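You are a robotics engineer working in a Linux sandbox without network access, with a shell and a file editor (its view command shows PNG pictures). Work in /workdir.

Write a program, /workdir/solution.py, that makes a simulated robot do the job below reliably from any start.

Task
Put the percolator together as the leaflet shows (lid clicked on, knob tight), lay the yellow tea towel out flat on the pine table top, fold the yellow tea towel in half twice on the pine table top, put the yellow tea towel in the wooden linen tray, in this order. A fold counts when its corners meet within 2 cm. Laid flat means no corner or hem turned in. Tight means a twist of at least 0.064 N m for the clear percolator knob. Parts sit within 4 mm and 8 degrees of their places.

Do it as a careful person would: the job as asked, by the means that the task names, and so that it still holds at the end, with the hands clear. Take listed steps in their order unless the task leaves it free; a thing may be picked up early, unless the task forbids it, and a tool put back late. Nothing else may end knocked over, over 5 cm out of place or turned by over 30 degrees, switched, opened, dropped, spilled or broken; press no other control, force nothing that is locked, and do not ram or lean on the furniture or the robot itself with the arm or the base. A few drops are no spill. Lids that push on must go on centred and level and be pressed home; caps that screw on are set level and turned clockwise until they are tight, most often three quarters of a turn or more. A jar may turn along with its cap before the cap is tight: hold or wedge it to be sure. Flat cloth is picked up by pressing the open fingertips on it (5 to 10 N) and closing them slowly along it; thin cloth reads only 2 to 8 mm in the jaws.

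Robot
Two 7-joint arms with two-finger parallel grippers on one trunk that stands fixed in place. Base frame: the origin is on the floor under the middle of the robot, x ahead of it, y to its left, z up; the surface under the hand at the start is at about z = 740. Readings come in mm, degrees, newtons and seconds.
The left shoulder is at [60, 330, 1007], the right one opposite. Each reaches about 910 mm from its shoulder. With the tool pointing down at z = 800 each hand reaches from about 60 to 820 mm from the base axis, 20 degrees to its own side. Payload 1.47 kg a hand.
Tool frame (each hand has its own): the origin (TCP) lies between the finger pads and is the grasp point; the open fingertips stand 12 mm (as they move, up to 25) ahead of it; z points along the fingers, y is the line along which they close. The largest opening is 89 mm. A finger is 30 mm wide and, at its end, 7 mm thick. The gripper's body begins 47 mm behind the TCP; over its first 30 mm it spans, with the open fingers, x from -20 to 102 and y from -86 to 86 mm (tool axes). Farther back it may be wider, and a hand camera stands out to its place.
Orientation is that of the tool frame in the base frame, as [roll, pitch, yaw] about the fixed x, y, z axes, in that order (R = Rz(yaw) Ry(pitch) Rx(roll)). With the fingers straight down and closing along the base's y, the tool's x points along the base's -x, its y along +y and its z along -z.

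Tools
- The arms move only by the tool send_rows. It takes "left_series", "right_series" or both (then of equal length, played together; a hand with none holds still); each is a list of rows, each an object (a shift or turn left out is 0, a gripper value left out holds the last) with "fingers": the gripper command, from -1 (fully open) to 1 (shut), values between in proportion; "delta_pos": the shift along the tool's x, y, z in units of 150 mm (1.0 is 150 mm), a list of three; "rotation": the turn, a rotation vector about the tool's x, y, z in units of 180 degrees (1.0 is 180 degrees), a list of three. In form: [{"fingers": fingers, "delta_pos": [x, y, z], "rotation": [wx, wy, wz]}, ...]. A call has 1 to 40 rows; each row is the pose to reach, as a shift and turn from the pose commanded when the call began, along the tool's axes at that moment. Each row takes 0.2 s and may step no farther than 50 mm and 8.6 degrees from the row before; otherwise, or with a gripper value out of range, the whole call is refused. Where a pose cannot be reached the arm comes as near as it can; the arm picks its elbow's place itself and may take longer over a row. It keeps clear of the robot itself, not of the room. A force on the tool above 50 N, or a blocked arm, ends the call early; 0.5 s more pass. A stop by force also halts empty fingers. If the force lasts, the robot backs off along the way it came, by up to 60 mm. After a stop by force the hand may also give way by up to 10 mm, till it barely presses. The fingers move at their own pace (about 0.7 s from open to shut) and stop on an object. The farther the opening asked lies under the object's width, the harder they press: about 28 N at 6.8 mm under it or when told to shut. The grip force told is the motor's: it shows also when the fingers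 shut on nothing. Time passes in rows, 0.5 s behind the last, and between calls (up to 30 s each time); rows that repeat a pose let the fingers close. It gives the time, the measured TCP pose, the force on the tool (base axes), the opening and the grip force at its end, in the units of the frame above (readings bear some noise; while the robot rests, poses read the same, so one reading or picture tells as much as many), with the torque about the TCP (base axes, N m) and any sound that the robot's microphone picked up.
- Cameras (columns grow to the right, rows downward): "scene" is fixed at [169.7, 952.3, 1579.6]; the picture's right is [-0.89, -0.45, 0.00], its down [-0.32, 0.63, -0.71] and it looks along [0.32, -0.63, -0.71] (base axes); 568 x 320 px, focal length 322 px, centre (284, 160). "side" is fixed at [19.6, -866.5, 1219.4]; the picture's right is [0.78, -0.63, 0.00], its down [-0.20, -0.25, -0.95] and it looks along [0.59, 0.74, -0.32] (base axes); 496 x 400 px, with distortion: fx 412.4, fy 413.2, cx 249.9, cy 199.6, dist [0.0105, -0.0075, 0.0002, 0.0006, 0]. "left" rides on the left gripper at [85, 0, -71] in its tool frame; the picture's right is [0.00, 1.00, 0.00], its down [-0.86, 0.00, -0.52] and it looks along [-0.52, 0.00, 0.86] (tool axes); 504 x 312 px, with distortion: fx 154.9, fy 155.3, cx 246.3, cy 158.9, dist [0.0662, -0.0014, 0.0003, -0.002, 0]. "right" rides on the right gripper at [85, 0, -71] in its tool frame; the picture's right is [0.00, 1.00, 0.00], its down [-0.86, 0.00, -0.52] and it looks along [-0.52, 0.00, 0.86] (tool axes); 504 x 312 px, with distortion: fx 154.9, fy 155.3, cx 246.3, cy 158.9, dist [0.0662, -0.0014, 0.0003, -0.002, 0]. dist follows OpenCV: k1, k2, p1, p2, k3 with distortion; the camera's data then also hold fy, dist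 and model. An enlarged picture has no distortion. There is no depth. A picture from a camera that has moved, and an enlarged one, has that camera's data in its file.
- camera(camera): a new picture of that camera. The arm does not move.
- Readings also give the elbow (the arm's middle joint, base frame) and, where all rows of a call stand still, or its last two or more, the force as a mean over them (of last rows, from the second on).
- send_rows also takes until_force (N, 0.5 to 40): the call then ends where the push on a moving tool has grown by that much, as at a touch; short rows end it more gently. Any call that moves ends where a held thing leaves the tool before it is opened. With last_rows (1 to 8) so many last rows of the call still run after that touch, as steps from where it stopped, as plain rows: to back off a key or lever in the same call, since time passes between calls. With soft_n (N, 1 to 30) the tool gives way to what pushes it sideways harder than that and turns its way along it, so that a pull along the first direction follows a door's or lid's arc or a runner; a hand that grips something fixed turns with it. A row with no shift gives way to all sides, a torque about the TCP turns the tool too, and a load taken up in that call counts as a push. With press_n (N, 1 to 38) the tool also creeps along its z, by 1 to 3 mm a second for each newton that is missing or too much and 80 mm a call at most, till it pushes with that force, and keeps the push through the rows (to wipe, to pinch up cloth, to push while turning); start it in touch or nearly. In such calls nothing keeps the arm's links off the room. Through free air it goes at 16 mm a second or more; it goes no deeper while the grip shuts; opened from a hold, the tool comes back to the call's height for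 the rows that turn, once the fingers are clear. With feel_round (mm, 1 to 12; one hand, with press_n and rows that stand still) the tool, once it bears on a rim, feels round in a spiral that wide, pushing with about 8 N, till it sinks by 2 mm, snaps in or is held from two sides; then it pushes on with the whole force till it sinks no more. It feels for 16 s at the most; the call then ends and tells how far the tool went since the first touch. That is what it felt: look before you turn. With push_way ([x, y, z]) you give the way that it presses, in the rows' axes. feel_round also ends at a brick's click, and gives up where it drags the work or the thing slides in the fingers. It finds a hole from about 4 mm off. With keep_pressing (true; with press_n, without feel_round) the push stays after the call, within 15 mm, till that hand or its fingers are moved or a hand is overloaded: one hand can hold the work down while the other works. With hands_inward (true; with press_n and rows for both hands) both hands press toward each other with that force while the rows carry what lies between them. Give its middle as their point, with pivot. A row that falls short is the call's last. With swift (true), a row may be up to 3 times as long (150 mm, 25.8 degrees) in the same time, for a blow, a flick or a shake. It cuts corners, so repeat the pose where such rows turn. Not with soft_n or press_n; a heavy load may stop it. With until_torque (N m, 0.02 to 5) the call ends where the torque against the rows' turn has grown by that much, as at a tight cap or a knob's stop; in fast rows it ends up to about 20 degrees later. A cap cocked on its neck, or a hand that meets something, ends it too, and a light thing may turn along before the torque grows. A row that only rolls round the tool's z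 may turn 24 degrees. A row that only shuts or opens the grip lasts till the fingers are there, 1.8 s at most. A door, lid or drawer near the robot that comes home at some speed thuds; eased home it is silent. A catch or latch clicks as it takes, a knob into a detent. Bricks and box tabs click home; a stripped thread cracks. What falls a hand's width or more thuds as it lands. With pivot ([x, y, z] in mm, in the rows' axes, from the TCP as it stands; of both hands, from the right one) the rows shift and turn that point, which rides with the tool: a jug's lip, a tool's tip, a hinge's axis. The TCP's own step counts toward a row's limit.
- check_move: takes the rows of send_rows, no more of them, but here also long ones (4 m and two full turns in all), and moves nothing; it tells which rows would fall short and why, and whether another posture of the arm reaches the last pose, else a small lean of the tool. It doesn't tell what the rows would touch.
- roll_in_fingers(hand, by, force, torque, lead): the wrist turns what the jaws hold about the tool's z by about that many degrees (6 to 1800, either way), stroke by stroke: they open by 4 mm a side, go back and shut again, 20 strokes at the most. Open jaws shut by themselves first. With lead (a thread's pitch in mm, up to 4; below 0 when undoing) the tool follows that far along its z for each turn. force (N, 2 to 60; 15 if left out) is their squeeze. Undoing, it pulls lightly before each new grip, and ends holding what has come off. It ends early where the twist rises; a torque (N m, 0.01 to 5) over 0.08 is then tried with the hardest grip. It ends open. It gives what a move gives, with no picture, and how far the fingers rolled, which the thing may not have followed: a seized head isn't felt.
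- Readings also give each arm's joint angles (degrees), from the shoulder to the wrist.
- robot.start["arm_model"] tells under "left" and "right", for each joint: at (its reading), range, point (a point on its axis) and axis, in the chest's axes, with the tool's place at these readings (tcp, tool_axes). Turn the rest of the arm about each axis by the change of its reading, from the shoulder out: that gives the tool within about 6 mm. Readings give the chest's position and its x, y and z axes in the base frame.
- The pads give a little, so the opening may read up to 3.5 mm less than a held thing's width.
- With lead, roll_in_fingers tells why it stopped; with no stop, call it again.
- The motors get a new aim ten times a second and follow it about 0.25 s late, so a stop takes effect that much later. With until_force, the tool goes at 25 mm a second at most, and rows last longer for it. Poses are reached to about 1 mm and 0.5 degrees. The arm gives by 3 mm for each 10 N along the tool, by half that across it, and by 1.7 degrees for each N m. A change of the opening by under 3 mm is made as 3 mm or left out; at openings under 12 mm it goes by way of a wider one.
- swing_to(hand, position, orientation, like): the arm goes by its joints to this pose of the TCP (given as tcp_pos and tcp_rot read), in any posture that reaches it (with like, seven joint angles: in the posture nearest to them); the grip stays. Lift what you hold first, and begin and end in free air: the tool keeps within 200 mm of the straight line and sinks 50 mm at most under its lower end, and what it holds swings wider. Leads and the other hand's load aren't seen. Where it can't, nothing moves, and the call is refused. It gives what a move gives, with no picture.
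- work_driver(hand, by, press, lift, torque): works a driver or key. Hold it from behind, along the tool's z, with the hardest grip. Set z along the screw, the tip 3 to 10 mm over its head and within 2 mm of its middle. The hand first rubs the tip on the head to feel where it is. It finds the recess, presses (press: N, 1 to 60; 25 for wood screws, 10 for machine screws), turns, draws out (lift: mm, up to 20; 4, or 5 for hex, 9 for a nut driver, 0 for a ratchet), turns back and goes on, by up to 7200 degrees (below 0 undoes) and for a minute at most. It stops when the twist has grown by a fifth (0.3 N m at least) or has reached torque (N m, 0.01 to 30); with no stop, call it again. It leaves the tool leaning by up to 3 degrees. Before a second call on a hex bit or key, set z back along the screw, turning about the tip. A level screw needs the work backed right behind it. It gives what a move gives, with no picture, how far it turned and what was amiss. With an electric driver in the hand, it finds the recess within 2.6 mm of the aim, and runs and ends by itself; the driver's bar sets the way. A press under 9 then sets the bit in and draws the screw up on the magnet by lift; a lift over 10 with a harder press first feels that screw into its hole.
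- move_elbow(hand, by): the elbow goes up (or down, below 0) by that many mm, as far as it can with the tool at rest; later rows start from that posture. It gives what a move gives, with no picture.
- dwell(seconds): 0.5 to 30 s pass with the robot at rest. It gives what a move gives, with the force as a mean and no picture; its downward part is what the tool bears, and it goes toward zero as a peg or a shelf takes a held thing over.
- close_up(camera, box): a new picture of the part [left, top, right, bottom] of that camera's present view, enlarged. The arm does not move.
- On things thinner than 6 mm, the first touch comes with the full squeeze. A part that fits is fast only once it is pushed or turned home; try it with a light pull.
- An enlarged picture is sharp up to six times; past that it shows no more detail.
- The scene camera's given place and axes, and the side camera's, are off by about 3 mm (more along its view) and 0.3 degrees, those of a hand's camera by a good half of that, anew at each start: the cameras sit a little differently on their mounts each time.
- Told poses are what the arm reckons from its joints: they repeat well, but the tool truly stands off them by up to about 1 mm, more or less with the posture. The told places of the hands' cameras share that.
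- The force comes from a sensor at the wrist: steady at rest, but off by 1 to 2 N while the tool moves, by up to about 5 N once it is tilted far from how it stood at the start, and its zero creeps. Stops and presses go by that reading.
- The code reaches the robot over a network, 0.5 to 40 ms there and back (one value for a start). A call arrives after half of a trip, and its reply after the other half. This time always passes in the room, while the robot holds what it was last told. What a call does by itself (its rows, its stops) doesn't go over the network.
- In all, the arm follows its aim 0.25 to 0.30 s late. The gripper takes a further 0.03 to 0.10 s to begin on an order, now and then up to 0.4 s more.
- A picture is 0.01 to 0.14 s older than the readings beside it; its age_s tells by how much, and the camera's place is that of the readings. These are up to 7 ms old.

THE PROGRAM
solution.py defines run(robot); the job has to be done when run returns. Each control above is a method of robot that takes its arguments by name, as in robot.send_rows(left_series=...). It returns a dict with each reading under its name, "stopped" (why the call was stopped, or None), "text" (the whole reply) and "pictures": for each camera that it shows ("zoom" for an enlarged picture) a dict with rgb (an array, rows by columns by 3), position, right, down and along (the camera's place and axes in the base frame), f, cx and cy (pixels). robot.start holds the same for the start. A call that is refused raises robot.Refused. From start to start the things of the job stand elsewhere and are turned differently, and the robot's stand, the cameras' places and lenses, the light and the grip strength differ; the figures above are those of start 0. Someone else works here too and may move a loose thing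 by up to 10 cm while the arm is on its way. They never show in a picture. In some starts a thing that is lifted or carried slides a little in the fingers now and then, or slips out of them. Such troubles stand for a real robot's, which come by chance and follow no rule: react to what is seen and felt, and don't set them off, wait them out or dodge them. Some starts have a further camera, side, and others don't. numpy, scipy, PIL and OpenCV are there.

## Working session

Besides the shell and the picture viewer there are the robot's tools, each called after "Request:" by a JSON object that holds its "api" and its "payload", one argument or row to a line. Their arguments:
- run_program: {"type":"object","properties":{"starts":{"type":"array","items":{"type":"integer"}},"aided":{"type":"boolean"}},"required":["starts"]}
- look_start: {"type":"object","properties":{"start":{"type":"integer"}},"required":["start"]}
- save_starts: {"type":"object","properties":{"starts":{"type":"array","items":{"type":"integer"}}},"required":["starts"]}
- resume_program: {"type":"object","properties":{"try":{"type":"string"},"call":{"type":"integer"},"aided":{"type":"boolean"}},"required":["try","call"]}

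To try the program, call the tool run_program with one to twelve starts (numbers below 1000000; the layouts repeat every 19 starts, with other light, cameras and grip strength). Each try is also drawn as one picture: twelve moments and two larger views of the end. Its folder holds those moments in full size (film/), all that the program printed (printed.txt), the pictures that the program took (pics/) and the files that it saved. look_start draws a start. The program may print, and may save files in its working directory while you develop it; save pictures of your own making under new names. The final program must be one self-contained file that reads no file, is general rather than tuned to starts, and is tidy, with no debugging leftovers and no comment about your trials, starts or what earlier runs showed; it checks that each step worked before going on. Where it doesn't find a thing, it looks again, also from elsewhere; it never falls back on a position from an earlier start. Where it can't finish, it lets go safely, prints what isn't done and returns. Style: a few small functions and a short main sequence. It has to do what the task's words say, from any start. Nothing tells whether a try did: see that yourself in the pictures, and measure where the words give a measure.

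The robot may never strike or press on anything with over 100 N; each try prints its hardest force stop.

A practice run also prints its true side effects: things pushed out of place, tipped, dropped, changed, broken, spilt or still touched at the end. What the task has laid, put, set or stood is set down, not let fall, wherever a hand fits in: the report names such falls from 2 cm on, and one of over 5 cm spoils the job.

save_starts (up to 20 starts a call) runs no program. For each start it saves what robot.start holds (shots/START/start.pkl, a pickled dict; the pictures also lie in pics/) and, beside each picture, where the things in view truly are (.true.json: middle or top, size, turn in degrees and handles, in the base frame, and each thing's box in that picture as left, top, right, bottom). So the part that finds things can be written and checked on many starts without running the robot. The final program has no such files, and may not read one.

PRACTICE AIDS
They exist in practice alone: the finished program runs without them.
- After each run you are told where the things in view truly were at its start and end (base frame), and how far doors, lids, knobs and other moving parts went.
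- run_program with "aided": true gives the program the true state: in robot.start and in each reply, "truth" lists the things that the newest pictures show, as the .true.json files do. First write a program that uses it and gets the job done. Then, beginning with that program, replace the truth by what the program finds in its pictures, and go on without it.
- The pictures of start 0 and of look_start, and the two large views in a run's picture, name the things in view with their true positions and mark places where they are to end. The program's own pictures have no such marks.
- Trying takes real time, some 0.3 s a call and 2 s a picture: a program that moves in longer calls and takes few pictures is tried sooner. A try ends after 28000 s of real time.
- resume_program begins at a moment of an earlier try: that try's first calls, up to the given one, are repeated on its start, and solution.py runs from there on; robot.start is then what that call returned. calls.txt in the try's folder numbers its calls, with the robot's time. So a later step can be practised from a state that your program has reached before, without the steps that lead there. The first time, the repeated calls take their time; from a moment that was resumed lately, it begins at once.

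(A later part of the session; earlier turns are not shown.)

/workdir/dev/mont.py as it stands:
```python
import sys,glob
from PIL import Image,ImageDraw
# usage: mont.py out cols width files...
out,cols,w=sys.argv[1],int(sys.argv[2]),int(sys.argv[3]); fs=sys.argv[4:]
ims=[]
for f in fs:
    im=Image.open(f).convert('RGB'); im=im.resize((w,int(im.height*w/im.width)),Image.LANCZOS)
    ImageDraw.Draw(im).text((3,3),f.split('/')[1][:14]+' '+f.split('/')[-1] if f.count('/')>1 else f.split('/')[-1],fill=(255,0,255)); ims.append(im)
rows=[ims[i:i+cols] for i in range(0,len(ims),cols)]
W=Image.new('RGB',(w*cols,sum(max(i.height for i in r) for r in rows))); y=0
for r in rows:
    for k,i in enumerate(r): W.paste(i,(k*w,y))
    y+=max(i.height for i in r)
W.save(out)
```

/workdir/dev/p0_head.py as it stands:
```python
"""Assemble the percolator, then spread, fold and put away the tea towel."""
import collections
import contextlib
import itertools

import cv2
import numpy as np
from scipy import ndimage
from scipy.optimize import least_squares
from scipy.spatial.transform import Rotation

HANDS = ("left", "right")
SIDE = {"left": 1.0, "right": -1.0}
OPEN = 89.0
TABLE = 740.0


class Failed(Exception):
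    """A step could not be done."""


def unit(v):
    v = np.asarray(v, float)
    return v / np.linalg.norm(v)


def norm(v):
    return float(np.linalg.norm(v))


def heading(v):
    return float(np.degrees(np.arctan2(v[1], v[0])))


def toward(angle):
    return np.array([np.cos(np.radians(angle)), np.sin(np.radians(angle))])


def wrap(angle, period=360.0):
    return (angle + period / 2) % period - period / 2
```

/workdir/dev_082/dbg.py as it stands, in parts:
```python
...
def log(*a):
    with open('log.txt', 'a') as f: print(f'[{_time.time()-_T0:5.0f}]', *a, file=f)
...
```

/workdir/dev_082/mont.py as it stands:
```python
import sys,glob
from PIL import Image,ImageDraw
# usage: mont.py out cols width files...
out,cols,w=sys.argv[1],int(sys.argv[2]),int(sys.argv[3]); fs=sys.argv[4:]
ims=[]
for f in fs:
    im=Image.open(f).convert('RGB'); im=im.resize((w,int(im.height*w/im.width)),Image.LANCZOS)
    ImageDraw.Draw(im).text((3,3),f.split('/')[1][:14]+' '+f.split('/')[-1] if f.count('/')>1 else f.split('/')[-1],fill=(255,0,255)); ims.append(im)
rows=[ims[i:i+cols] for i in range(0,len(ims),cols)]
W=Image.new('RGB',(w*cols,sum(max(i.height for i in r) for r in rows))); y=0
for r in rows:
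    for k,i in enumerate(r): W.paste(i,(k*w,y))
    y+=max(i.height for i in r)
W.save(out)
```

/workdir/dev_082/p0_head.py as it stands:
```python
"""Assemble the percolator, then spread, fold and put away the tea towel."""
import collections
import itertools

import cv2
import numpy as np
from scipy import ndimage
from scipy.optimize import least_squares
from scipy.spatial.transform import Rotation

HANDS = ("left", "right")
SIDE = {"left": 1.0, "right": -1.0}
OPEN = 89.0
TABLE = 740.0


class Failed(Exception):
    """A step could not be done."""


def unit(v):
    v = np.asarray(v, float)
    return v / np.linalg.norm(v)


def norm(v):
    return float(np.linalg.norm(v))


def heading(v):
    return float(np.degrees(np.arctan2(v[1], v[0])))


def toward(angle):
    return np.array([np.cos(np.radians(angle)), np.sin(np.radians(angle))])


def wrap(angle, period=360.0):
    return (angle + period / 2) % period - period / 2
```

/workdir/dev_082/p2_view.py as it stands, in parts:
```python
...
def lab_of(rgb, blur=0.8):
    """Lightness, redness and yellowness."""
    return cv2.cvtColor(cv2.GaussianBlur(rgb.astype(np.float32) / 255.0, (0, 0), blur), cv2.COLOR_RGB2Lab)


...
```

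```bash
cd /workdir; for d in runs/083_start* runs/084_start* runs/085_start*; do grep -E "LIFT|P in|^.{8}TRAY" $d/log.txt | cut -c9-90 | awk -v d=$(basename $d) '/^TRAY/{t=$0} /^LIFT/{l=$0} /^P in/{print d, l, "|", $3, $4,$5,$6,$7, "|", t}' | sed -E 's/ +/ /g' | cut -c1-170; done; python3 dev/mont.py /tmp/a.png 4 400 runs/085_start38/p16_.png runs/085_start41/p53_.png runs/085_start41/p88_.png runs/085_start51/p43_.png runs/085_start38/p17_.png runs/085_start41/p54_.png runs/085_start41/p89_.png runs/085_start51/p44_.png
```

```text
083_start19 LIFT 7.9 7.2 | <20> 342,-169,758 327,-175,747 338,-164,748 343,-168,750 | TRAY 0.53 [ 408. -279.7] 90.0 [-2. -3.7 0. ]
083_start20 LIFT 7.2 11.9 | <12> 349,-166,758 350,-168,750 352,-158,750 354,-167,752 | TRAY 0.5 [ 414. -281.6] 90.0 [4. 0.4 0. ]
083_start20 LIFT 4.9 7.2 | <17> 315,-179,747 311,-190,759 313,-183,750 313,-178,749 | TRAY 0.51 [ 406. -277.9] 90.0 [-4. -0.9 0. ]
083_start22 LIFT 6.0 6.8 | <11> 344,-188,753 340,-192,747 341,-186,748 349,-188,752 | TRAY 0.6 [ 416. -295.3] 90.0 [ 7. -0.3 0. ]
083_start23 LIFT 7.7 6.7 | <7> 343,-181,747 344,-184,750 346,-177,749 346,-179,748 | TRAY 0.57 [ 408. -290.2] 90.0 [-1. -0.2 0. ]
083_start25 LIFT 8.4 6.4 | <12> 345,-183,756 344,-184,748 345,-182,747 344,-190,756 | TRAY 0.58 [ 412. -295.8] 88.0 [ 3. -6.8 -2. ]
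083_start26 LIFT 15.1 6.8 | <18> 334,-181,765 332,-182,747 332,-177,749 332,-183,750 | TRAY 0.66 [ 406. -288.5] 90.0 [-3. -4.5 0. ]
084_start21 LIFT 9.9 12.2 | <16> 341,-227,763 341,-225,747 341,-220,750 343,-230,759 | TRAY 0.61 [ 414. -337.4] 90.0 [ 4. -2.4 0. ]
084_start27 LIFT 6.0 12.4 | <14> 332,-185,749 332,-191,752 333,-190,758 333,-198,747 | TRAY 0.63 [ 412. -294.7] 90.0 [ 2. -5.7 0. ]
084_start28 LIFT 6.8 7.3 | <17> 348,-177,747 347,-183,763 346,-177,750 348,-181,749 | TRAY 0.61 [ 412. -289.1] 90.0 [ 3. -4.1 0. ]
084_start29 LIFT 8.3 7.3 | <19> 332,-189,747 330,-197,755 334,-192,765 329,-196,747 | TRAY 0.58 [ 416. -291.9] 88.0 [ 6. -4.9 -2. ]
084_start30 LIFT 4.8 6.8 | <14> 323,-200,760 322,-196,747 321,-191,749 321,-201,758 | TRAY 0.51 [ 414. -292.5] 88.0 [ 4. -7.5 -2. ]
084_start31 LIFT 6.5 4.3 | <14> 333,-181,751 333,-189,749 332,-185,747 335,-190,760 | TRAY 0.57 [ 414. -291.2] 88.0 [ 3. -4.2 -2. ]
084_start32 LIFT 5.7 7.6 | <8> 332,-181,752 331,-186,753 329,-187,756 333,-186,749 | TRAY 0.51 [ 410. -291.9] 90.0 [ 1. -2.9 0. ]
084_start33 LIFT 7.6 7.6 | <13> 328,-184,760 330,-185,747 329,-177,749 328,-187,751 | TRAY 0.56 [ 408. -288.7] 90.0 [-2. -3.7 0. ]
084_start34 LIFT 5.9 6.5 | <11> 358,-209,758 357,-211,747 359,-206,748 357,-212,749 | TRAY 0.59 [ 418. -320.] 88.0 [ 6. -2. -1.]
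084_start36 LIFT 4.8 7.8 | <14> 341,-181,761 342,-184,747 341,-178,753 343,-183,759 | TRAY 0.56 [ 406. -287.] 90.0 [-4. -7. 0.]
084_start37 LIFT 4.8 9.2 | <47> 344,-183,765 347,-182,747 374,-158,747 341,-191,748 | TRAY 0.51 [ 416. -280.2] 88.0 [ 6. -9.2 -2. ]
084_start37 LIFT 7.6 7.2 | <16> 352,-174,755 346,-187,749 344,-181,747 350,-186,756 | TRAY 0.52 [ 412. -294.] 90.0 [ 2. -6. 0.]
084_start43 LIFT 13.2 7.6 | <24> 334,-201,754 332,-204,749 328,-201,748 340,-205,768 | TRAY 0.51 [ 414. -297.9] 89.0 [ 4. -6.9 -1. ]
085_start38 LIFT 14.4 7.7 | <144> 265,-271,787 340,-158,748 341,-155,747 280,-258,792 | TRAY 0.66 [ 410. -262.9] 90.0 [1. 0.1 0. ]
085_start39 LIFT 7.6 6.8 | <25> 335,-170,760 323,-179,760 317,-178,747 335,-177,764 | TRAY 0.66 [ 408. -278.9] 90.0 [-1. 1.1 0. ]
085_start40 LIFT 4.4 6.4 | <23> 345,-216,747 343,-225,749 345,-220,756 328,-231,747 | TRAY 0.72 [ 408. -329.5] 90.0 [-2. -0.5 0. ]
085_start40 LIFT 5.2 7.2 | <10> 335,-223,749 333,-229,751 332,-228,756 336,-228,747 | TRAY 0.71 [ 406. -334.6] 90.0 [-3. -1.6 0. ]
085_start41 LIFT 13.6 9.9 | <21> 340,-182,752 328,-198,759 323,-192,747 337,-188,762 | TRAY 0.71 [ 412. -292.6] 90.0 [ 2. -3.6 0. ]
085_start41 LIFT 12.0 6.9 | <93> 305,-233,777 341,-197,753 354,-181,749 305,-254,778 | TRAY 0.71 [ 412. -292.2] 90.0 [ 2. -3.2 0. ]
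085_start41 LIFT 6.9 8.4 | <173> 279,-327,814 351,-187,758 347,-180,752 315,-250,764 | TRAY 0.73 [ 410. -292.6] 90.0 [ 1. -3.6 0. ]
085_start41 LIFT 10.4 7.1 | <26> 340,-191,751 352,-198,773 349,-204,769 344,-191,754 | TRAY 0.72 [ 412. -294.9] 90.0 [ 1. -2.9 0. ]
085_start42 LIFT 7.7 7.3 | <39> 340,-167,749 325,-203,751 326,-201,747 344,-173,760 | TRAY 0.72 [ 408. -278.6] 90.0 [-1. -1.6 0. ]
085_start42 LIFT 7.9 7.3 | <26> 342,-167,753 331,-183,750 329,-180,747 347,-180,766 | TRAY 0.71 [ 408. -278.1] 90.0 [-3. -2.1 0. ]
085_start42 LIFT 7.9 7.7 | <20> 347,-171,762 343,-183,747 344,-176,747 349,-172,759 | TRAY 0.72 [ 408. -279.3] 90.0 [-1. -2.3 0. ]
085_start44 LIFT 6.9 8.4 | <11> 346,-174,754 341,-183,749 342,-179,747 344,-185,754 | TRAY 0.68 [ 408. -292.2] 90.0 [-1. -2.2 0. ]
085_start46 LIFT 7.9 6.5 | <24> 354,-161,753 341,-170,749 340,-170,747 354,-175,766 | TRAY 0.71 [ 408. -280.5] 90.0 [-1. -1.5 0. ]
085_start47 LIFT 5.6 7.2 | <10> 336,-183,751 335,-190,756 333,-188,758 337,-188,749 | TRAY 0.71 [ 410. -291.9] 90.0 [ 1. -1.9 0. ]
085_start48 LIFT 7.2 7.5 | <15> 332,-176,761 336,-178,747 336,-171,748 335,-180,752 | TRAY 0.66 [ 404. -282.8] 90.0 [-6. -6.8 0. ]
085_start51 LIFT 14.0 5.6 | <104> 343,-188,749 312,-253,764 305,-280,779 342,-190,751 | TRAY 0.66 [ 410. -291.8] 90.0 [ 0. -2.8 0. ]
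085_start51 LIFT 6.6 7.7 | <11> 351,-175,756 352,-175,754 346,-177,747 348,-180,757 | TRAY 0.67 [ 412. -288.2] 90.0 [ 1. -2.2 0. ]
085_start55 LIFT 9.7 5.2 | <15> 339,-175,748 337,-184,748 338,-180,747 337,-182,761 | TRAY 0.67 [ 412. -289.7] 89.0 [ 2. -2.7 -1. ]
```

View /tmp/a.png

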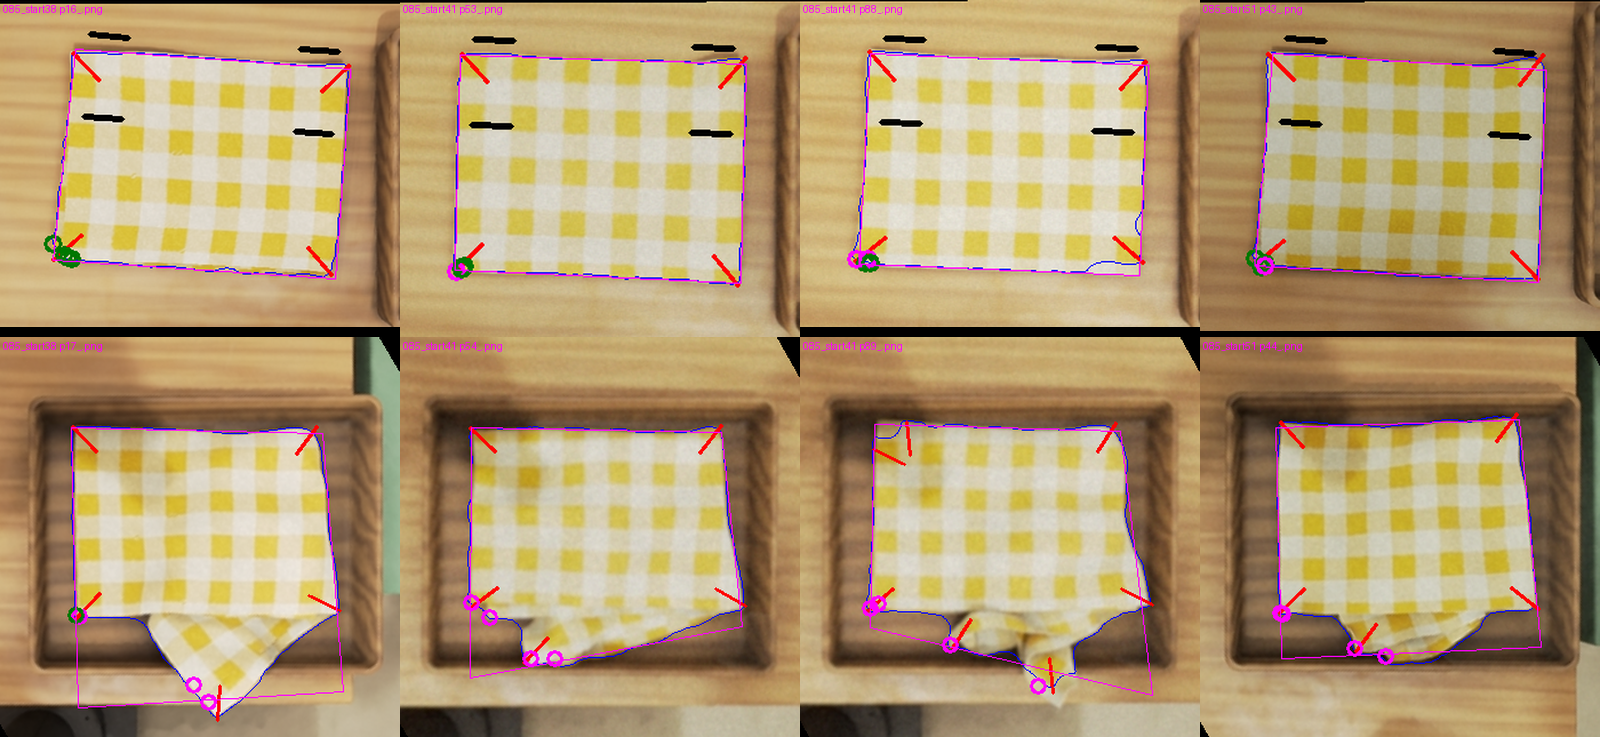

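```bash
cd /workdir; cat > dev/t30.py <<'E'
import glob,re,sys,numpy as np
for run in sys.argv[1:]:
  for d in sorted(glob.glob(f'runs/{run}_start*')):
    L=[l[8:].strip() for l in open(d+'/log.txt')]; tr=None; n=0
    for i,l in enumerate(L):
        if l.startswith('true'): tr=np.array(eval(l[5:l.index('open')]))
        if l.startswith('LOOK'): n=l.split()[0][4:]
        if l.startswith('FOLD1'):
            sh=[x for x in L[i:i+8] if x.startswith('shut')][:2]; ph=[x for x in L[i:i+8] if x.startswith('P half')]; hf=[x for x in L[i:i+12] if x.startswith('HALF')]
            if not ph or len(sh)<2: continue
            c=np.array([[int(k) for k in p.split(',')] for p in ph[0].split()[3:7]])
            o=np.argsort(tr[:,0]); near,far=o[:2],o[2:]
            near=near[np.argsort(-tr[near,1])]; far=far[np.argsort(-tr[far,1])]
            s=''
            for k,x in enumerate(sh):
                p=np.array([float(v) for v in x[x.index('[')+1:x.index(']')].split()]); g=float(x.split('gap')[1].split()[0])
                m=(tr[near[k]]+tr[far[k]])/2; dd=c[far[k]]-c[near[k]]
                s+=f' | len{np.linalg.norm(tr[near[k]]-tr[far[k]]):4.0f} z{tr[near[k],2]-741:2d},{tr[far[k],2]-741:2d} off{p[0]-m[0]:3.0f},{p[1]-m[1]:3.0f} z{p[2]-764:2.0f} g{g:4.1f} err{dd[0]:4d},{dd[1]:3d}'
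            print(d[5:].replace('_start','/'),f'p{n:3}',s,hf[0][5:] if hf else '')
E
python3 dev/t30.py 083 084 085
```

```text
083/19 p14   | len 331 z 0,13 off  2,-19 z 3 g 2.4 err   0, -1 | len 330 z 0,11 off  1, 17 z 3 g 2.4 err  -2, -6 176
083/20 p33   | len 331 z 0, 2 off  2,-10 z 3 g 2.3 err   1, -7 | len 331 z 2,10 off  0, 16 z 2 g 2.3 err   0, -6 177
083/20 p52   | len 325 z10, 0 off  7,-18 z 3 g 4.3 err   3,  3 | len 326 z 9, 2 off -7,  7 z 2 g 2.3 err  -4,  4 175
083/22 p12   | len 331 z 0,13 off  4,-17 z 2 g 2.4 err   1, -2 | len 327 z 0, 2 off  3, 16 z 2 g 2.4 err   2, -4 176
083/23 p28   | len 333 z 0, 6 off  1,-18 z 2 g 2.4 err -13,  8 | len 335 z 0, 0 off  1, 13 z 2 g 2.4 err   0,  3 173
083/25 p9    | len 327 z 0,14 off  1,-18 z 2 g 5.5 err   0,  9 | len 332 z 0, 0 off  2, 12 z 2 g 2.3 err   3,  3 176
083/26 p14   | len 331 z 0,12 off  4,-20 z 2 g 2.3 err   1, -1 | len 328 z 6,14 off  5, 15 z 2 g 2.3 err  -2, -6 175
084/21 p12   | len 329 z 0,14 off  1,-19 z 4 g 6.1 err   2, -3 | len 327 z 0,12 off -2, 14 z 2 g 2.3 err  -1, -3 179
084/27 p19   | len 327 z 0,16 off -1,-11 z 3 g 2.4 err -22,-18 | len 327 z 0,12 off -2, 16 z 2 g 2.4 err   6,-14 175
084/27 p38   | len 319 z 0,17 off  6,-10 z 3 g 2.4 err   2, -7 | len 332 z 0, 8 off -1, 18 z 2 g 2.4 err   0, -7 178
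084/28 p20   | len 329 z 3,10 off  0,-21 z 2 g 2.4 err  -2,  5 | len 325 z 3,15 off  4, 13 z 2 g 2.4 err   1,  3 174
084/29 p21   | len 330 z 0,11 off  2,-17 z 2 g 2.3 err   0, -2 | len 331 z 2, 9 off  3, 14 z 2 g 2.9 err  -1, -5 177
084/30 p12   | len 333 z 0, 0 off  4,-10 z 3 g 2.4 err   0,  0 | len 331 z 6, 9 off  5, 16 z 2 g 2.4 err  -1, -3 179
084/30 p32   | len 330 z 3,16 off  5,-18 z 3 g 2.8 err   0, -1 | len 332 z 0, 8 off  3, 16 z 2 g 2.4 err   3, -2 179
084/31 p9    | len 334 z 0, 9 off  2,-17 z 2 g 2.5 err   2,  8 | len 310 z 0,22 off 10, 11 z 2 g 2.5 err   0,  5 176
084/32 p21   | len 336 z 4, 0 off -3,-20 z 3 g 5.3 err   0, -2 | len 335 z 0, 9 off  2, 15 z 2 g 2.3 err   4, -7 175
084/33 p14   | len 320 z 0,16 off  9,-17 z 3 g 2.8 err   1, -4 | len 329 z 8,13 off -2, 16 z 2 g 6.9 err  -1, -7 175
084/34 p12   | len 332 z 0, 0 off -2,-16 z 2 g 2.4 err   0, -1 | len 328 z15,12 off -3, 13 z 2 g 2.4 err  -4, -8 178
084/36 p22   | len 324 z 7,16 off  4,-14 z 2 g 2.2 err   1, -4 | len 321 z 0, 0 off -0, 17 z 2 g 2.2 err   1, -6 176
084/37 p35   | len 320 z 0, 8 off  2,-13 z 3 g 6.0 err -11,-14 | len 323 z13,11 off -0, 10 z 2 g 2.4 err  -6,-16 172
084/37 p60   | len 325 z15, 8 off -4,-13 z 3 g 2.4 err  -8, 14 | len 328 z 0, 0 off  2,  7 z 3 g 6.0 err   4, 13 173
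084/43 p31   | len 334 z 2, 0 off -0,-16 z 4 g 2.4 err  -1, 11 | len 327 z 1,14 off  1, 14 z 2 g 5.6 err  -2,  1 178
085/38 p10   | len 335 z 0, 6 off -3,-15 z 3 g 5.5 err   2,  4 | len 335 z 1, 0 off -1, 19 z 3 g 4.3 err  -1,  4 173
085/38 p27   | len 329 z 0,11 off -2,-17 z 4 g 7.2 err -11,-12 | len 320 z14, 2 off -8, 12 z 3 g 6.7 err  -6,-28 170
085/38 p51   | len 323 z 0, 0 off -8,-18 z 3 g 5.3 err -35,  7 | len 331 z 5, 0 off -8, 17 z 2 g 2.4 err -36,  2 191
085/38 p71   | len 331 z 0, 2 off -9,-16 z 3 g 2.4 err -35,  3 | len 326 z 8, 8 off -8, 15 z 3 g 4.3 err -37,  1 189
085/38 p98   | len 334 z 0, 0 off -5,-13 z 3 g 6.7 err -12,-11 | len 332 z 5, 8 off -3, 20 z 3 g 4.3 err   2,-10 176
085/39 p68   | len 315 z18, 7 off -9, -6 z 3 g 2.3 err -20, 28 | len 335 z 0, 9 off -2, 14 z 2 g 5.3 err   2,  0 174
085/40 p17   | len 329 z 0,10 off  1,-18 z 2 g 2.4 err   1, -2 | len 332 z 5, 4 off -0, 17 z 2 g 2.4 err  -2, -4 169
085/40 p41   | len 327 z 0,12 off  0,-17 z 2 g 2.4 err   2, -2 | len 333 z 0, 2 off -0, 15 z 2 g 2.4 err   0, -3 174
085/41 p10   | len 324 z10, 4 off -6,-13 z 2 g 2.4 err  -9, 18 | len 329 z 0,10 off  0, 14 z 2 g 2.4 err   0,  4 174
085/41 p47   | len 327 z 0,11 off  2,-13 z 2 g 2.4 err  -1,  4 | len 333 z 0, 2 off -1, 18 z 2 g 2.4 err  -2, -2 174
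085/41 p82   | len 322 z 0, 3 off  3,-18 z 2 g 2.8 err   1,  5 | len 325 z 0,13 off  5, 16 z 2 g 2.4 err   1,  5 174
085/41 p148  | len 325 z 5, 0 off -6,-19 z 2 g 5.6 err   2,  9 | len 329 z 0,10 off  9, 10 z 2 g 2.4 err   5, -7 176
085/42 p10   | len 329 z 0, 8 off  1,-16 z 2 g 2.4 err   0,  4 | len 317 z 0,12 off  7, 14 z 2 g 5.5 err   5,  4 172
085/42 p41   | len 334 z 0, 0 off -2,-10 z 2 g 2.4 err   4,  0 | len 330 z 2, 3 off  0, 21 z 2 g 2.4 err -21,-13 171
085/42 p71   | len 322 z12, 8 off -3,-14 z 2 g 2.4 err  -6,  9 | len 318 z 0,12 off  6, 14 z 2 g 2.4 err   3,  5 175
085/42 p98   | len 336 z 0, 0 off  2,-12 z 2 g 2.4 err   1, -4 | len 332 z 0, 7 off -1, 21 z 2 g 2.4 err   0, -6 175
085/44 p28   | len 324 z 0,11 off  0,-19 z 2 g 5.2 err   1,  7 | len 334 z 0, 0 off  0, 12 z 2 g 2.4 err   1,  6 175
085/46 p24   | len 334 z 0, 7 off -0,-19 z 2 g 2.3 err  -1,  5 | len 317 z 2,13 off  8, 11 z 2 g 2.3 err   1, -1 174
085/47 p12   | len 331 z 0, 0 off -0,-18 z 2 g 2.4 err   3,  4 | len 333 z 3, 3 off -3, 14 z 2 g 2.4 err   1,  4 173
085/47 p42   | len 333 z 0, 7 off -2,-16 z 2 g 2.4 err   3, -3 | len 328 z 5, 7 off -3, 17 z 2 g 2.4 err  -1, -5 174
085/47 p96   | len 333 z 4, 0 off -4, -9 z 2 g 2.4 err   2, -2 | len 300 z 0, 0 off 12, 18 z 3 g 2.4 err   0, -7 174
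085/48 p35   | len 331 z 4,11 off -1,-14 z 2 g 5.5 err   2,  7 | len 333 z 2, 4 off -4, 19 z 2 g 2.5 err   1,  4 179
085/48 p66   | len 330 z 2, 6 off -4,-14 z 2 g 4.8 err  -1,  9 | len 313 z 5,12 off  6, 10 z 3 g 5.2 err  -2,  6 177
085/48 p123  | len 329 z 0, 7 off -2,-11 z 2 g 6.5 err   4, -6 | len 332 z 0, 0 off  1, 17 z 2 g 2.5 err  -1,-11 178
085/48 p147  | len 328 z 0, 9 off -5,-11 z 2 g 2.5 err  -3, -7 | len 329 z 9, 0 off -3, 13 z 3 g 6.5 err   2,-12 177
085/51 p37   | len 321 z13, 0 off  1,-18 z 2 g 2.4 err  -6, 12 | len 329 z 2, 0 off  4, 10 z 2 g 2.4 err   2,  6 175
085/51 p71   | len 320 z11,10 off -2,-18 z 2 g 6.6 err  -1, 10 | len 331 z 4, 0 off -1, 13 z 3 g 2.4 err  -2,  1 174
085/55 p10   | len 330 z 0, 7 off  1,-18 z 2 g 2.3 err  -1,  4 | len 327 z 2,11 off  2, 19 z 3 g 6.3 err   3,  3 174
```

```bash
cd /workdir; python3 dev/mont.py /tmp/a.png 4 470 runs/085_start38/p51_.png runs/085_start38/p71_.png runs/085_start38/p27_.png runs/085_start42/p41_.png runs/084_start27/p19_.png runs/084_start37/p35_.png runs/085_start39/p68_.png runs/085_start41/p10_.png; grep -h "^.\{8\}shift" runs/085_start38/log.txt runs/085_start42/log.txt
```

```text
[   21] shift [-1.4  0.9  1.2]
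[   19] shift [-0.1  0.5  1.6]
```

View /tmp/a.png

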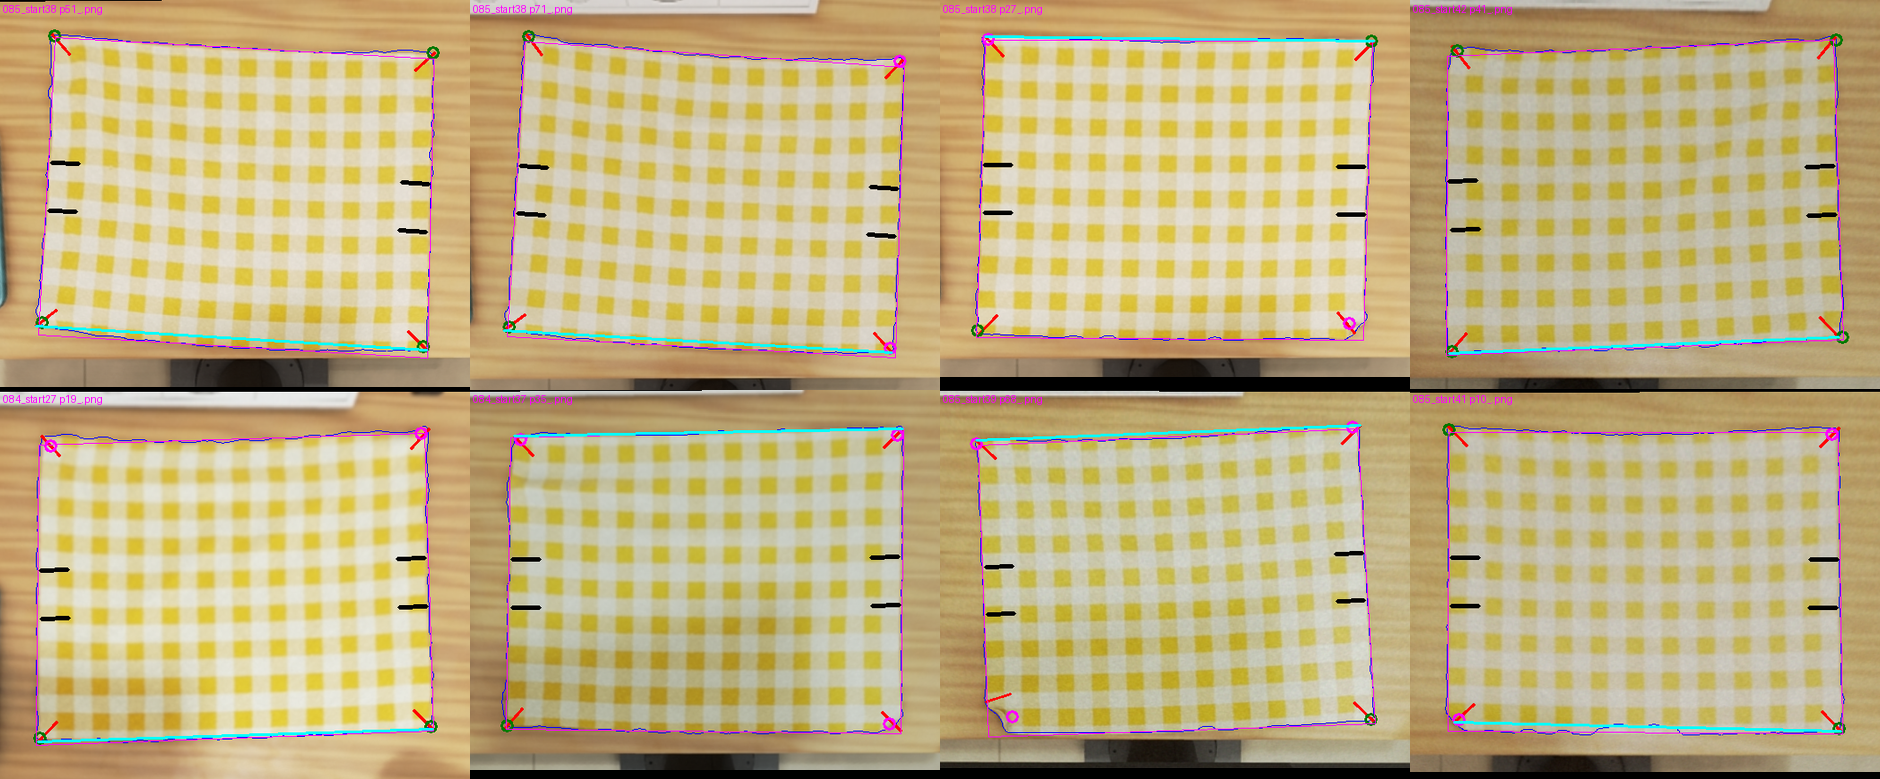

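```bash
cd /workdir; cat dev/off.py; cat > dev/t31.py <<'E'
import glob,re,sys,numpy as np, cv2
from scipy import ndimage
sys.path.insert(0,'/workdir'); 
exec(open('dev/p0_head.py').read()); exec(open('dev/p2_view.py').read())
rows=[]
for run in sys.argv[1:]:
  for d in sorted(glob.glob(f'runs/{run}_start*')):
    L=[l[8:].strip() for l in open(d+'/log.txt')]; tr=None; n=0
    for i,l in enumerate(L):
        if l.startswith('true'): tr=np.array(eval(l[5:l.index('open')]))
        if l.startswith('LOOK'): n=l.split()[0][4:]
        if l.startswith('FOLD1'):
            sh=[x for x in L[i:i+8] if x.startswith('shut')][:2]; ph=[x for x in L[i:i+8] if x.startswith('P half')]
            if not ph or len(sh)<2: continue
            c=np.array([[int(k) for k in p.split(',')] for p in ph[0].split()[3:7]])
            o=np.argsort(tr[:,0]); near,far=o[:2],o[2:]
            near=near[np.argsort(-tr[near,1])]; far=far[np.argsort(-tr[far,1])]
            q=np.load(glob.glob(f'{d}/q{int(n):02d}_*.npz')[0]); Y=lab_of(q['rgb'])[...,2]
            P=[np.array([float(v) for v in x[x.index('[')+1:x.index(']')].split()]) for x in sh]
            s=''
            for k,x in enumerate(sh):
                p=P[k][:2]; inw=unit(P[1-k][:2]-p); up=unit(tr[far[k],:2]-tr[near[k],:2]); g=float(x.split('gap')[1].split()[0])
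                u=np.arange(-42,42)+.5; pts=p+u[:,None,None]*up+np.arange(-10,26)[None,:,None]*inw-q['low']
                prof=ndimage.map_coordinates(Y,[pts[...,0],pts[...,1]],order=1).mean(1)
                z=(prof*np.exp(2j*np.pi*u/42)).sum(); b=wrap(np.angle(z)*42/2/np.pi+10.5,21)
                m=(tr[near[k]]+tr[far[k]])/2; dd=c[far[k]]-c[near[k]]
                rows.append((round(-b,1),round(p[0]-m[0]),g,*dd[:2],d[5:].replace('_start','/'),n,'lr'[k]))
rows.sort()
for r in rows: print('%5.1f %3d g%.1f err %3d %3d %s p%s %s'%r, end=' || ' if rows.index(r)%2==0 else '\n')
E
python3 dev/t31.py 083 084 085
```

```text
import sys,json,glob,pickle,numpy as np,cv2
from PIL import Image
sys.path.insert(0,'/workdir')
def loadpic(f):
    d=json.load(open(f[:-4]+'.json')); d['rgb']=np.array(Image.open(f).convert('RGB')); return d
def ns(*parts):
    g={}
    for p in parts: exec(compile(open(f'/workdir/dev/{p}.py').read(),p,'exec'),g)
    return g
def sheet(ims,cols,out='/workdir/m0.png',w=None):
    ims=[cv2.cvtColor(i,cv2.COLOR_GRAY2RGB) if i.ndim==2 else i for i in ims]
    if w: ims=[cv2.resize(i,(w,int(i.shape[0]*w/i.shape[1])),interpolation=cv2.INTER_AREA) for i in ims]
    H=max(i.shape[0] for i in ims);W=max(i.shape[1] for i in ims); R=(len(ims)+cols-1)//cols
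    o=np.zeros((H*R,W*cols,3),np.uint8)
    for k,i in enumerate(ims): o[k//cols*H:k//cols*H+i.shape[0],k%cols*W:k%cols*W+i.shape[1]]=i
    Image.fromarray(o).save(out)
def things(s):
    T={}
    for f in glob.glob(f'/workdir/shots/{s}/pics/*.true.json'):
        for t in json.load(open(f))['things']: T[t['name']]=t
    return T

def loadq(f,g):
    d=np.load(f); P=g['Plan'].__new__(g['Plan']); P.rgb=d['rgb']; P.seen=d['seen']; P.low=d['low']; P.cell=1.0
    P.xy=np.stack(np.meshgrid(P.low[0]+np.arange(P.rgb.shape[0]),P.low[1]+np.arange(P.rgb.shape[1]),indexing='ij'),-1)
    z=d['zone']; return P,(P.xy[...,0]>z[0]+2)&(P.xy[...,0]<z[2]-2),d['true']
 -7.4  -8 g2.4 err -36   2 085/38 p51 r ||  -7.2  -4 g2.5 err   1   4 085/48 p35 r
 -7.2   2 g6.0 err -11 -14 084/37 p35 l ||  -6.7  -9 g2.4 err -35   3 085/38 p71 l
 -6.5  -8 g4.3 err -37   1 085/38 p71 r ||  -6.2  -6 g5.6 err   2   9 085/41 p148 l
 -6.1  -8 g5.3 err -35   7 085/38 p51 l ||  -6.1  -7 g2.3 err  -4   4 083/20 p52 r
 -6.0  -1 g2.4 err -22 -18 084/27 p19 l ||  -5.4  12 g2.4 err   0  -7 085/47 p96 r
 -5.3  -2 g6.6 err  -1  10 085/51 p71 l ||  -5.0  -5 g2.5 err  -3  -7 085/48 p147 l
 -4.8  -2 g2.4 err   6 -14 084/27 p19 r ||  -4.4  -3 g2.4 err  -1  -5 085/47 p42 r
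 -4.4   1 g5.6 err  -2   1 084/43 p31 r ||  -4.2  -4 g2.4 err   2  -2 085/47 p96 l
 -4.0  -3 g6.5 err   2 -12 085/48 p147 r ||  -4.0   6 g2.4 err   3   5 085/42 p71 r
 -3.8   6 g5.2 err  -2   6 085/48 p66 r ||  -3.7  -4 g4.8 err  -1   9 085/48 p66 l
 -3.7   0 g2.2 err   1  -6 084/36 p22 r ||  -3.6  -5 g6.7 err -12 -11 085/38 p98 l
 -3.6  -2 g2.4 err   3  -3 085/47 p42 l ||  -3.4  -1 g2.4 err  -2   1 085/51 p71 r
 -3.3  -3 g4.3 err   2 -10 085/38 p98 r ||  -3.3  -2 g2.4 err   4   0 085/42 p41 l
 -3.2  -4 g2.4 err  -8  14 084/37 p60 l ||  -3.2  -2 g6.5 err   4  -6 085/48 p123 l
 -3.0  -3 g5.3 err   0  -2 084/32 p21 l ||  -2.9   0 g2.3 err   0  -6 083/20 p33 r
 -2.9   0 g2.4 err  -1  11 084/43 p31 l ||  -2.9   1 g2.3 err  -1   4 085/55 p10 l
 -2.8  -2 g2.3 err  -1  -3 084/21 p12 r ||  -2.8   7 g5.5 err   5   4 085/42 p10 r
 -2.7   3 g2.4 err   3  -2 084/30 p32 r ||  -2.6  -1 g2.4 err   0  -6 085/42 p98 r
 -2.6   2 g2.3 err   0  -2 084/29 p21 l ||  -2.6   2 g6.0 err   4  13 084/37 p60 r
 -2.4   0 g2.4 err   2  -2 085/40 p41 l ||  -2.4   2 g2.3 err   1  -7 083/20 p33 l
 -2.3   0 g5.2 err   1   7 085/44 p28 l ||  -2.3  10 g2.5 err   0   5 084/31 p9 r
 -2.2  -1 g5.5 err   2   7 085/48 p35 l ||  -2.2   1 g6.1 err   2  -3 084/21 p12 l
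 -2.1  -1 g2.4 err   0  -7 084/27 p38 r ||  -2.1   6 g2.4 err   2  -7 084/27 p38 l
 -2.0  -3 g2.4 err   1   4 085/47 p12 r ||  -2.0   4 g2.2 err   1  -4 084/36 p22 l
 -2.0   4 g2.4 err   1   3 084/28 p20 r ||  -1.9   3 g2.8 err   1   5 085/41 p82 l
 -1.9   8 g2.3 err   1  -1 085/46 p24 r ||  -1.8  -6 g2.4 err  -9  18 085/41 p10 l
 -1.7  -2 g5.3 err   2   0 085/39 p68 r ||  -1.7   0 g2.4 err   1   6 085/44 p28 r
 -1.6   0 g2.4 err -21 -13 085/42 p41 r ||  -1.6   5 g2.8 err   0  -1 084/30 p32 l
 -1.5  -3 g2.4 err  -4  -8 084/34 p12 r ||  -1.5  -2 g7.2 err -11 -12 085/38 p27 l
 -1.5   0 g2.4 err  -2   5 084/28 p20 l ||  -1.5   0 g2.4 err   3   4 085/47 p12 l
 -1.4  -2 g2.4 err   0  -1 084/34 p12 l ||  -1.4   1 g2.4 err  -6  12 085/51 p37 l
 -1.3   1 g2.5 err  -1 -11 085/48 p123 r ||  -1.3   2 g2.3 err   3   3 083/25 p9 r
 -1.3   4 g2.4 err   2   6 085/51 p37 r ||  -1.1   0 g2.4 err   0   4 085/41 p10 r
 -1.1   1 g5.5 err   0   9 083/25 p9 l ||  -1.0  -8 g6.7 err  -6 -28 085/38 p27 r
 -1.0  -3 g2.4 err  -6   9 085/42 p71 l ||  -1.0   1 g2.4 err   0   3 083/23 p28 r
 -1.0   2 g2.4 err   0  -1 083/19 p14 l ||  -0.9   2 g2.5 err   2   8 084/31 p9 l
 -0.8   1 g2.4 err -13   8 083/23 p28 l ||  -0.8   1 g2.4 err   0   4 085/42 p10 l
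 -0.8   9 g2.8 err   1  -4 084/33 p14 l ||  -0.7  -1 g2.4 err  -2  -2 085/41 p47 r
 -0.7   2 g6.3 err   3   3 085/55 p10 r ||  -0.7   3 g2.4 err   2  -4 083/22 p12 r
 -0.6   0 g2.4 err   0  -3 085/40 p41 r ||  -0.6   4 g2.4 err   0   0 084/30 p12 l
 -0.4  -3 g5.5 err   2   4 085/38 p10 l ||  -0.3  -1 g4.3 err  -1   4 085/38 p10 r
 -0.2  -9 g2.3 err -20  28 085/39 p68 l ||  -0.1  -2 g6.9 err  -1  -7 084/33 p14 r
 -0.1   0 g2.4 err  -6 -16 084/37 p35 r ||  -0.1   1 g2.4 err   1  -2 085/40 p17 l
  0.0   4 g2.3 err   1  -1 083/26 p14 l ||   0.2   0 g2.3 err  -1   5 085/46 p24 l
  0.2   5 g2.3 err  -2  -6 083/26 p14 r ||   0.3   4 g2.4 err   1  -2 083/22 p12 l
  0.4   3 g2.9 err  -1  -5 084/29 p21 r ||   0.5   0 g2.4 err  -2  -4 085/40 p17 r
  0.5   1 g2.4 err  -2  -6 083/19 p14 r ||   0.9   2 g2.4 err   1  -4 085/42 p98 l
  0.9   7 g4.3 err   3   3 083/20 p52 l ||   1.0   5 g2.4 err   1   5 085/41 p82 r
  1.3   2 g2.3 err   4  -7 084/32 p21 r ||   1.6   2 g2.4 err  -1   4 085/41 p47 l
  1.6   5 g2.4 err  -1  -3 084/30 p12 r ||   5.5   9 g2.4 err   5  -7 085/41 p148 r
```

```bash
cd /workdir; ls runs/009_start0 runs/085_start55 | grep -v -E "^(p|q|j)[0-9]"
```

```text
runs/009_start0:
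calls.txt
film
film.png
log.txt
pics
printed.txt
solution.py

runs/085_start55:
calls.txt
film
film.png
log.txt
pics
printed.txt
solution.py
```

```bash
cd /workdir; for d in runs/083_start* runs/084_start* runs/085_start*; do grep -E "P (folded|smoothed|patted|in|end|home)" $d/log.txt | cut -c9-90 | python3 -c "
import sys,numpy as np
o=''
for l in sys.stdin:
    w=l.split()
    try: c=np.array([[int(k) for k in p.split(',')] for p in w[3:7]])
    except: continue
    D=c[:,None]-c[None]
    if w[1]=='folded': o+='\n  '
    o+=' %s %d/%d/%d'%(w[1][0],np.linalg.norm(D,axis=2).max(),np.linalg.norm(D[...,:2],axis=2).max(),D[...,2].max())
print('\n'.join('$d'[5:].replace('_start','/')+x for x in o.split('\n') if ' e ' in x))"; done
```

```text
083/19   f 9/9/6 s 9/9/6 p 11/11/6 i 19/17/11 e 17/17/7 h 16/16/7
083/20   f 11/10/7 s 11/11/7 p 10/10/7 i 11/10/8 e 12/11/8
083/20   f 34/32/12 s 21/18/12 p 22/19/11 i 16/12/12 e 17/12/13 h 17/12/13
083/22   f 7/6/7 s 8/6/8 p 7/6/6 i 11/9/6 e 10/8/6 h 10/9/6
083/23   f 13/13/3 s 5/5/4 p 7/7/4 i 7/7/3 e 9/8/3 h 7/7/3
083/25   f 18/17/10 s 10/7/8 p 11/9/8 i 12/8/9 e 12/8/9 h 12/8/9
083/26   f 12/7/10 s 11/7/10 p 10/6/9 i 18/6/18 e 12/6/12 h 12/6/12
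084/21   f 13/8/12 s 12/8/12 p 12/7/12 i 16/10/16 e 15/9/15 h 16/8/16
084/27   f 16/11/11 s 14/11/9 p 14/12/7 i 13/13/11 e 13/13/9 h 13/13/9
084/28   f 21/17/11 s 13/7/12 p 13/9/11 i 17/6/16 e 14/7/12 h 13/6/12
084/29   f 25/11/24 s 21/12/18 p 16/13/11 i 19/8/18 e 14/9/14 h 14/10/14
084/30   f 18/18/4 s 14/14/5 p 14/14/5 i 14/10/13 e 14/11/13 h 14/11/13
084/31   f 19/14/16 s 20/14/18 p 15/14/10 i 14/9/13 e 10/8/9 h 11/8/10
084/32   f 11/9/8 s 10/7/8 p 9/9/5 i 8/6/7 e 10/9/6 h 9/9/5
084/33   f 14/11/11 s 11/10/10 p 11/11/8 i 13/10/13 e 14/11/12 h 12/9/12
084/34   f 16/13/10 s 12/11/7 p 12/12/5 i 11/6/11 e 10/9/9 h 10/8/9
084/36   f 15/10/12 s 16/11/13 p 13/11/8 i 14/6/14 e 13/6/12 h 13/7/12
084/37   f 35/35/10 s 18/18/8 p 18/18/8 i 15/14/9 e 15/14/10 h 16/14/10
084/43   f 20/14/15 s 18/6/17 p 15/6/15 i 23/12/20 e 21/12/17 h 21/11/18

085/39   f 30/20/26 s 16/7/16 p 13/9/12 i 24/19/17 e 24/19/16 h 24/18/17
085/40   f 12/10/8 s 12/9/9 p 11/10/5 i 22/22/9 e 23/23/9
085/40   f 9/8/7 s 10/6/8 p 10/9/5 i 9/6/9 e 10/9/6 h 10/9/6
085/41   f 17/16/14 s 15/12/15 p 14/12/14 i 21/20/15 e 21/20/11
085/41   f 35/21/29 s 21/13/21 p 18/16/13 i 26/15/22 e 16/16/13 h 16/15/13
085/42   f 25/20/20 s 33/33/19 p 33/33/13 i 39/39/13 e 38/38/10
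085/42   f 25/19/20 s 23/15/20 p 20/14/17 i 26/19/19 e 25/20/18
085/42   f 16/8/14 s 15/7/13 p 13/8/11 i 19/12/15 e 19/13/14 h 19/13/14
085/44   f 20/20/5 s 15/15/4 p 15/15/4 i 11/11/7 e 10/10/6 h 11/11/6

085/46   f 24/15/21 s 24/10/22 p 17/10/16 i 24/16/19 e 23/17/18 h 24/17/19
085/47   f 12/10/8 s 11/9/7 p 12/11/6 i 9/7/9 e 10/9/6 h 10/9/6
085/48   f 14/12/10 s 13/11/9 p 12/11/6 i 14/9/14 e 13/9/12 h 13/9/12
085/51   f 17/17/7 s 9/8/5 p 9/9/5 i 10/6/10 e 9/8/6 h 8/8/7
085/55   f 17/14/12 s 13/9/13 p 15/10/13 i 14/9/14 e 15/11/12 h 14/9/12
```

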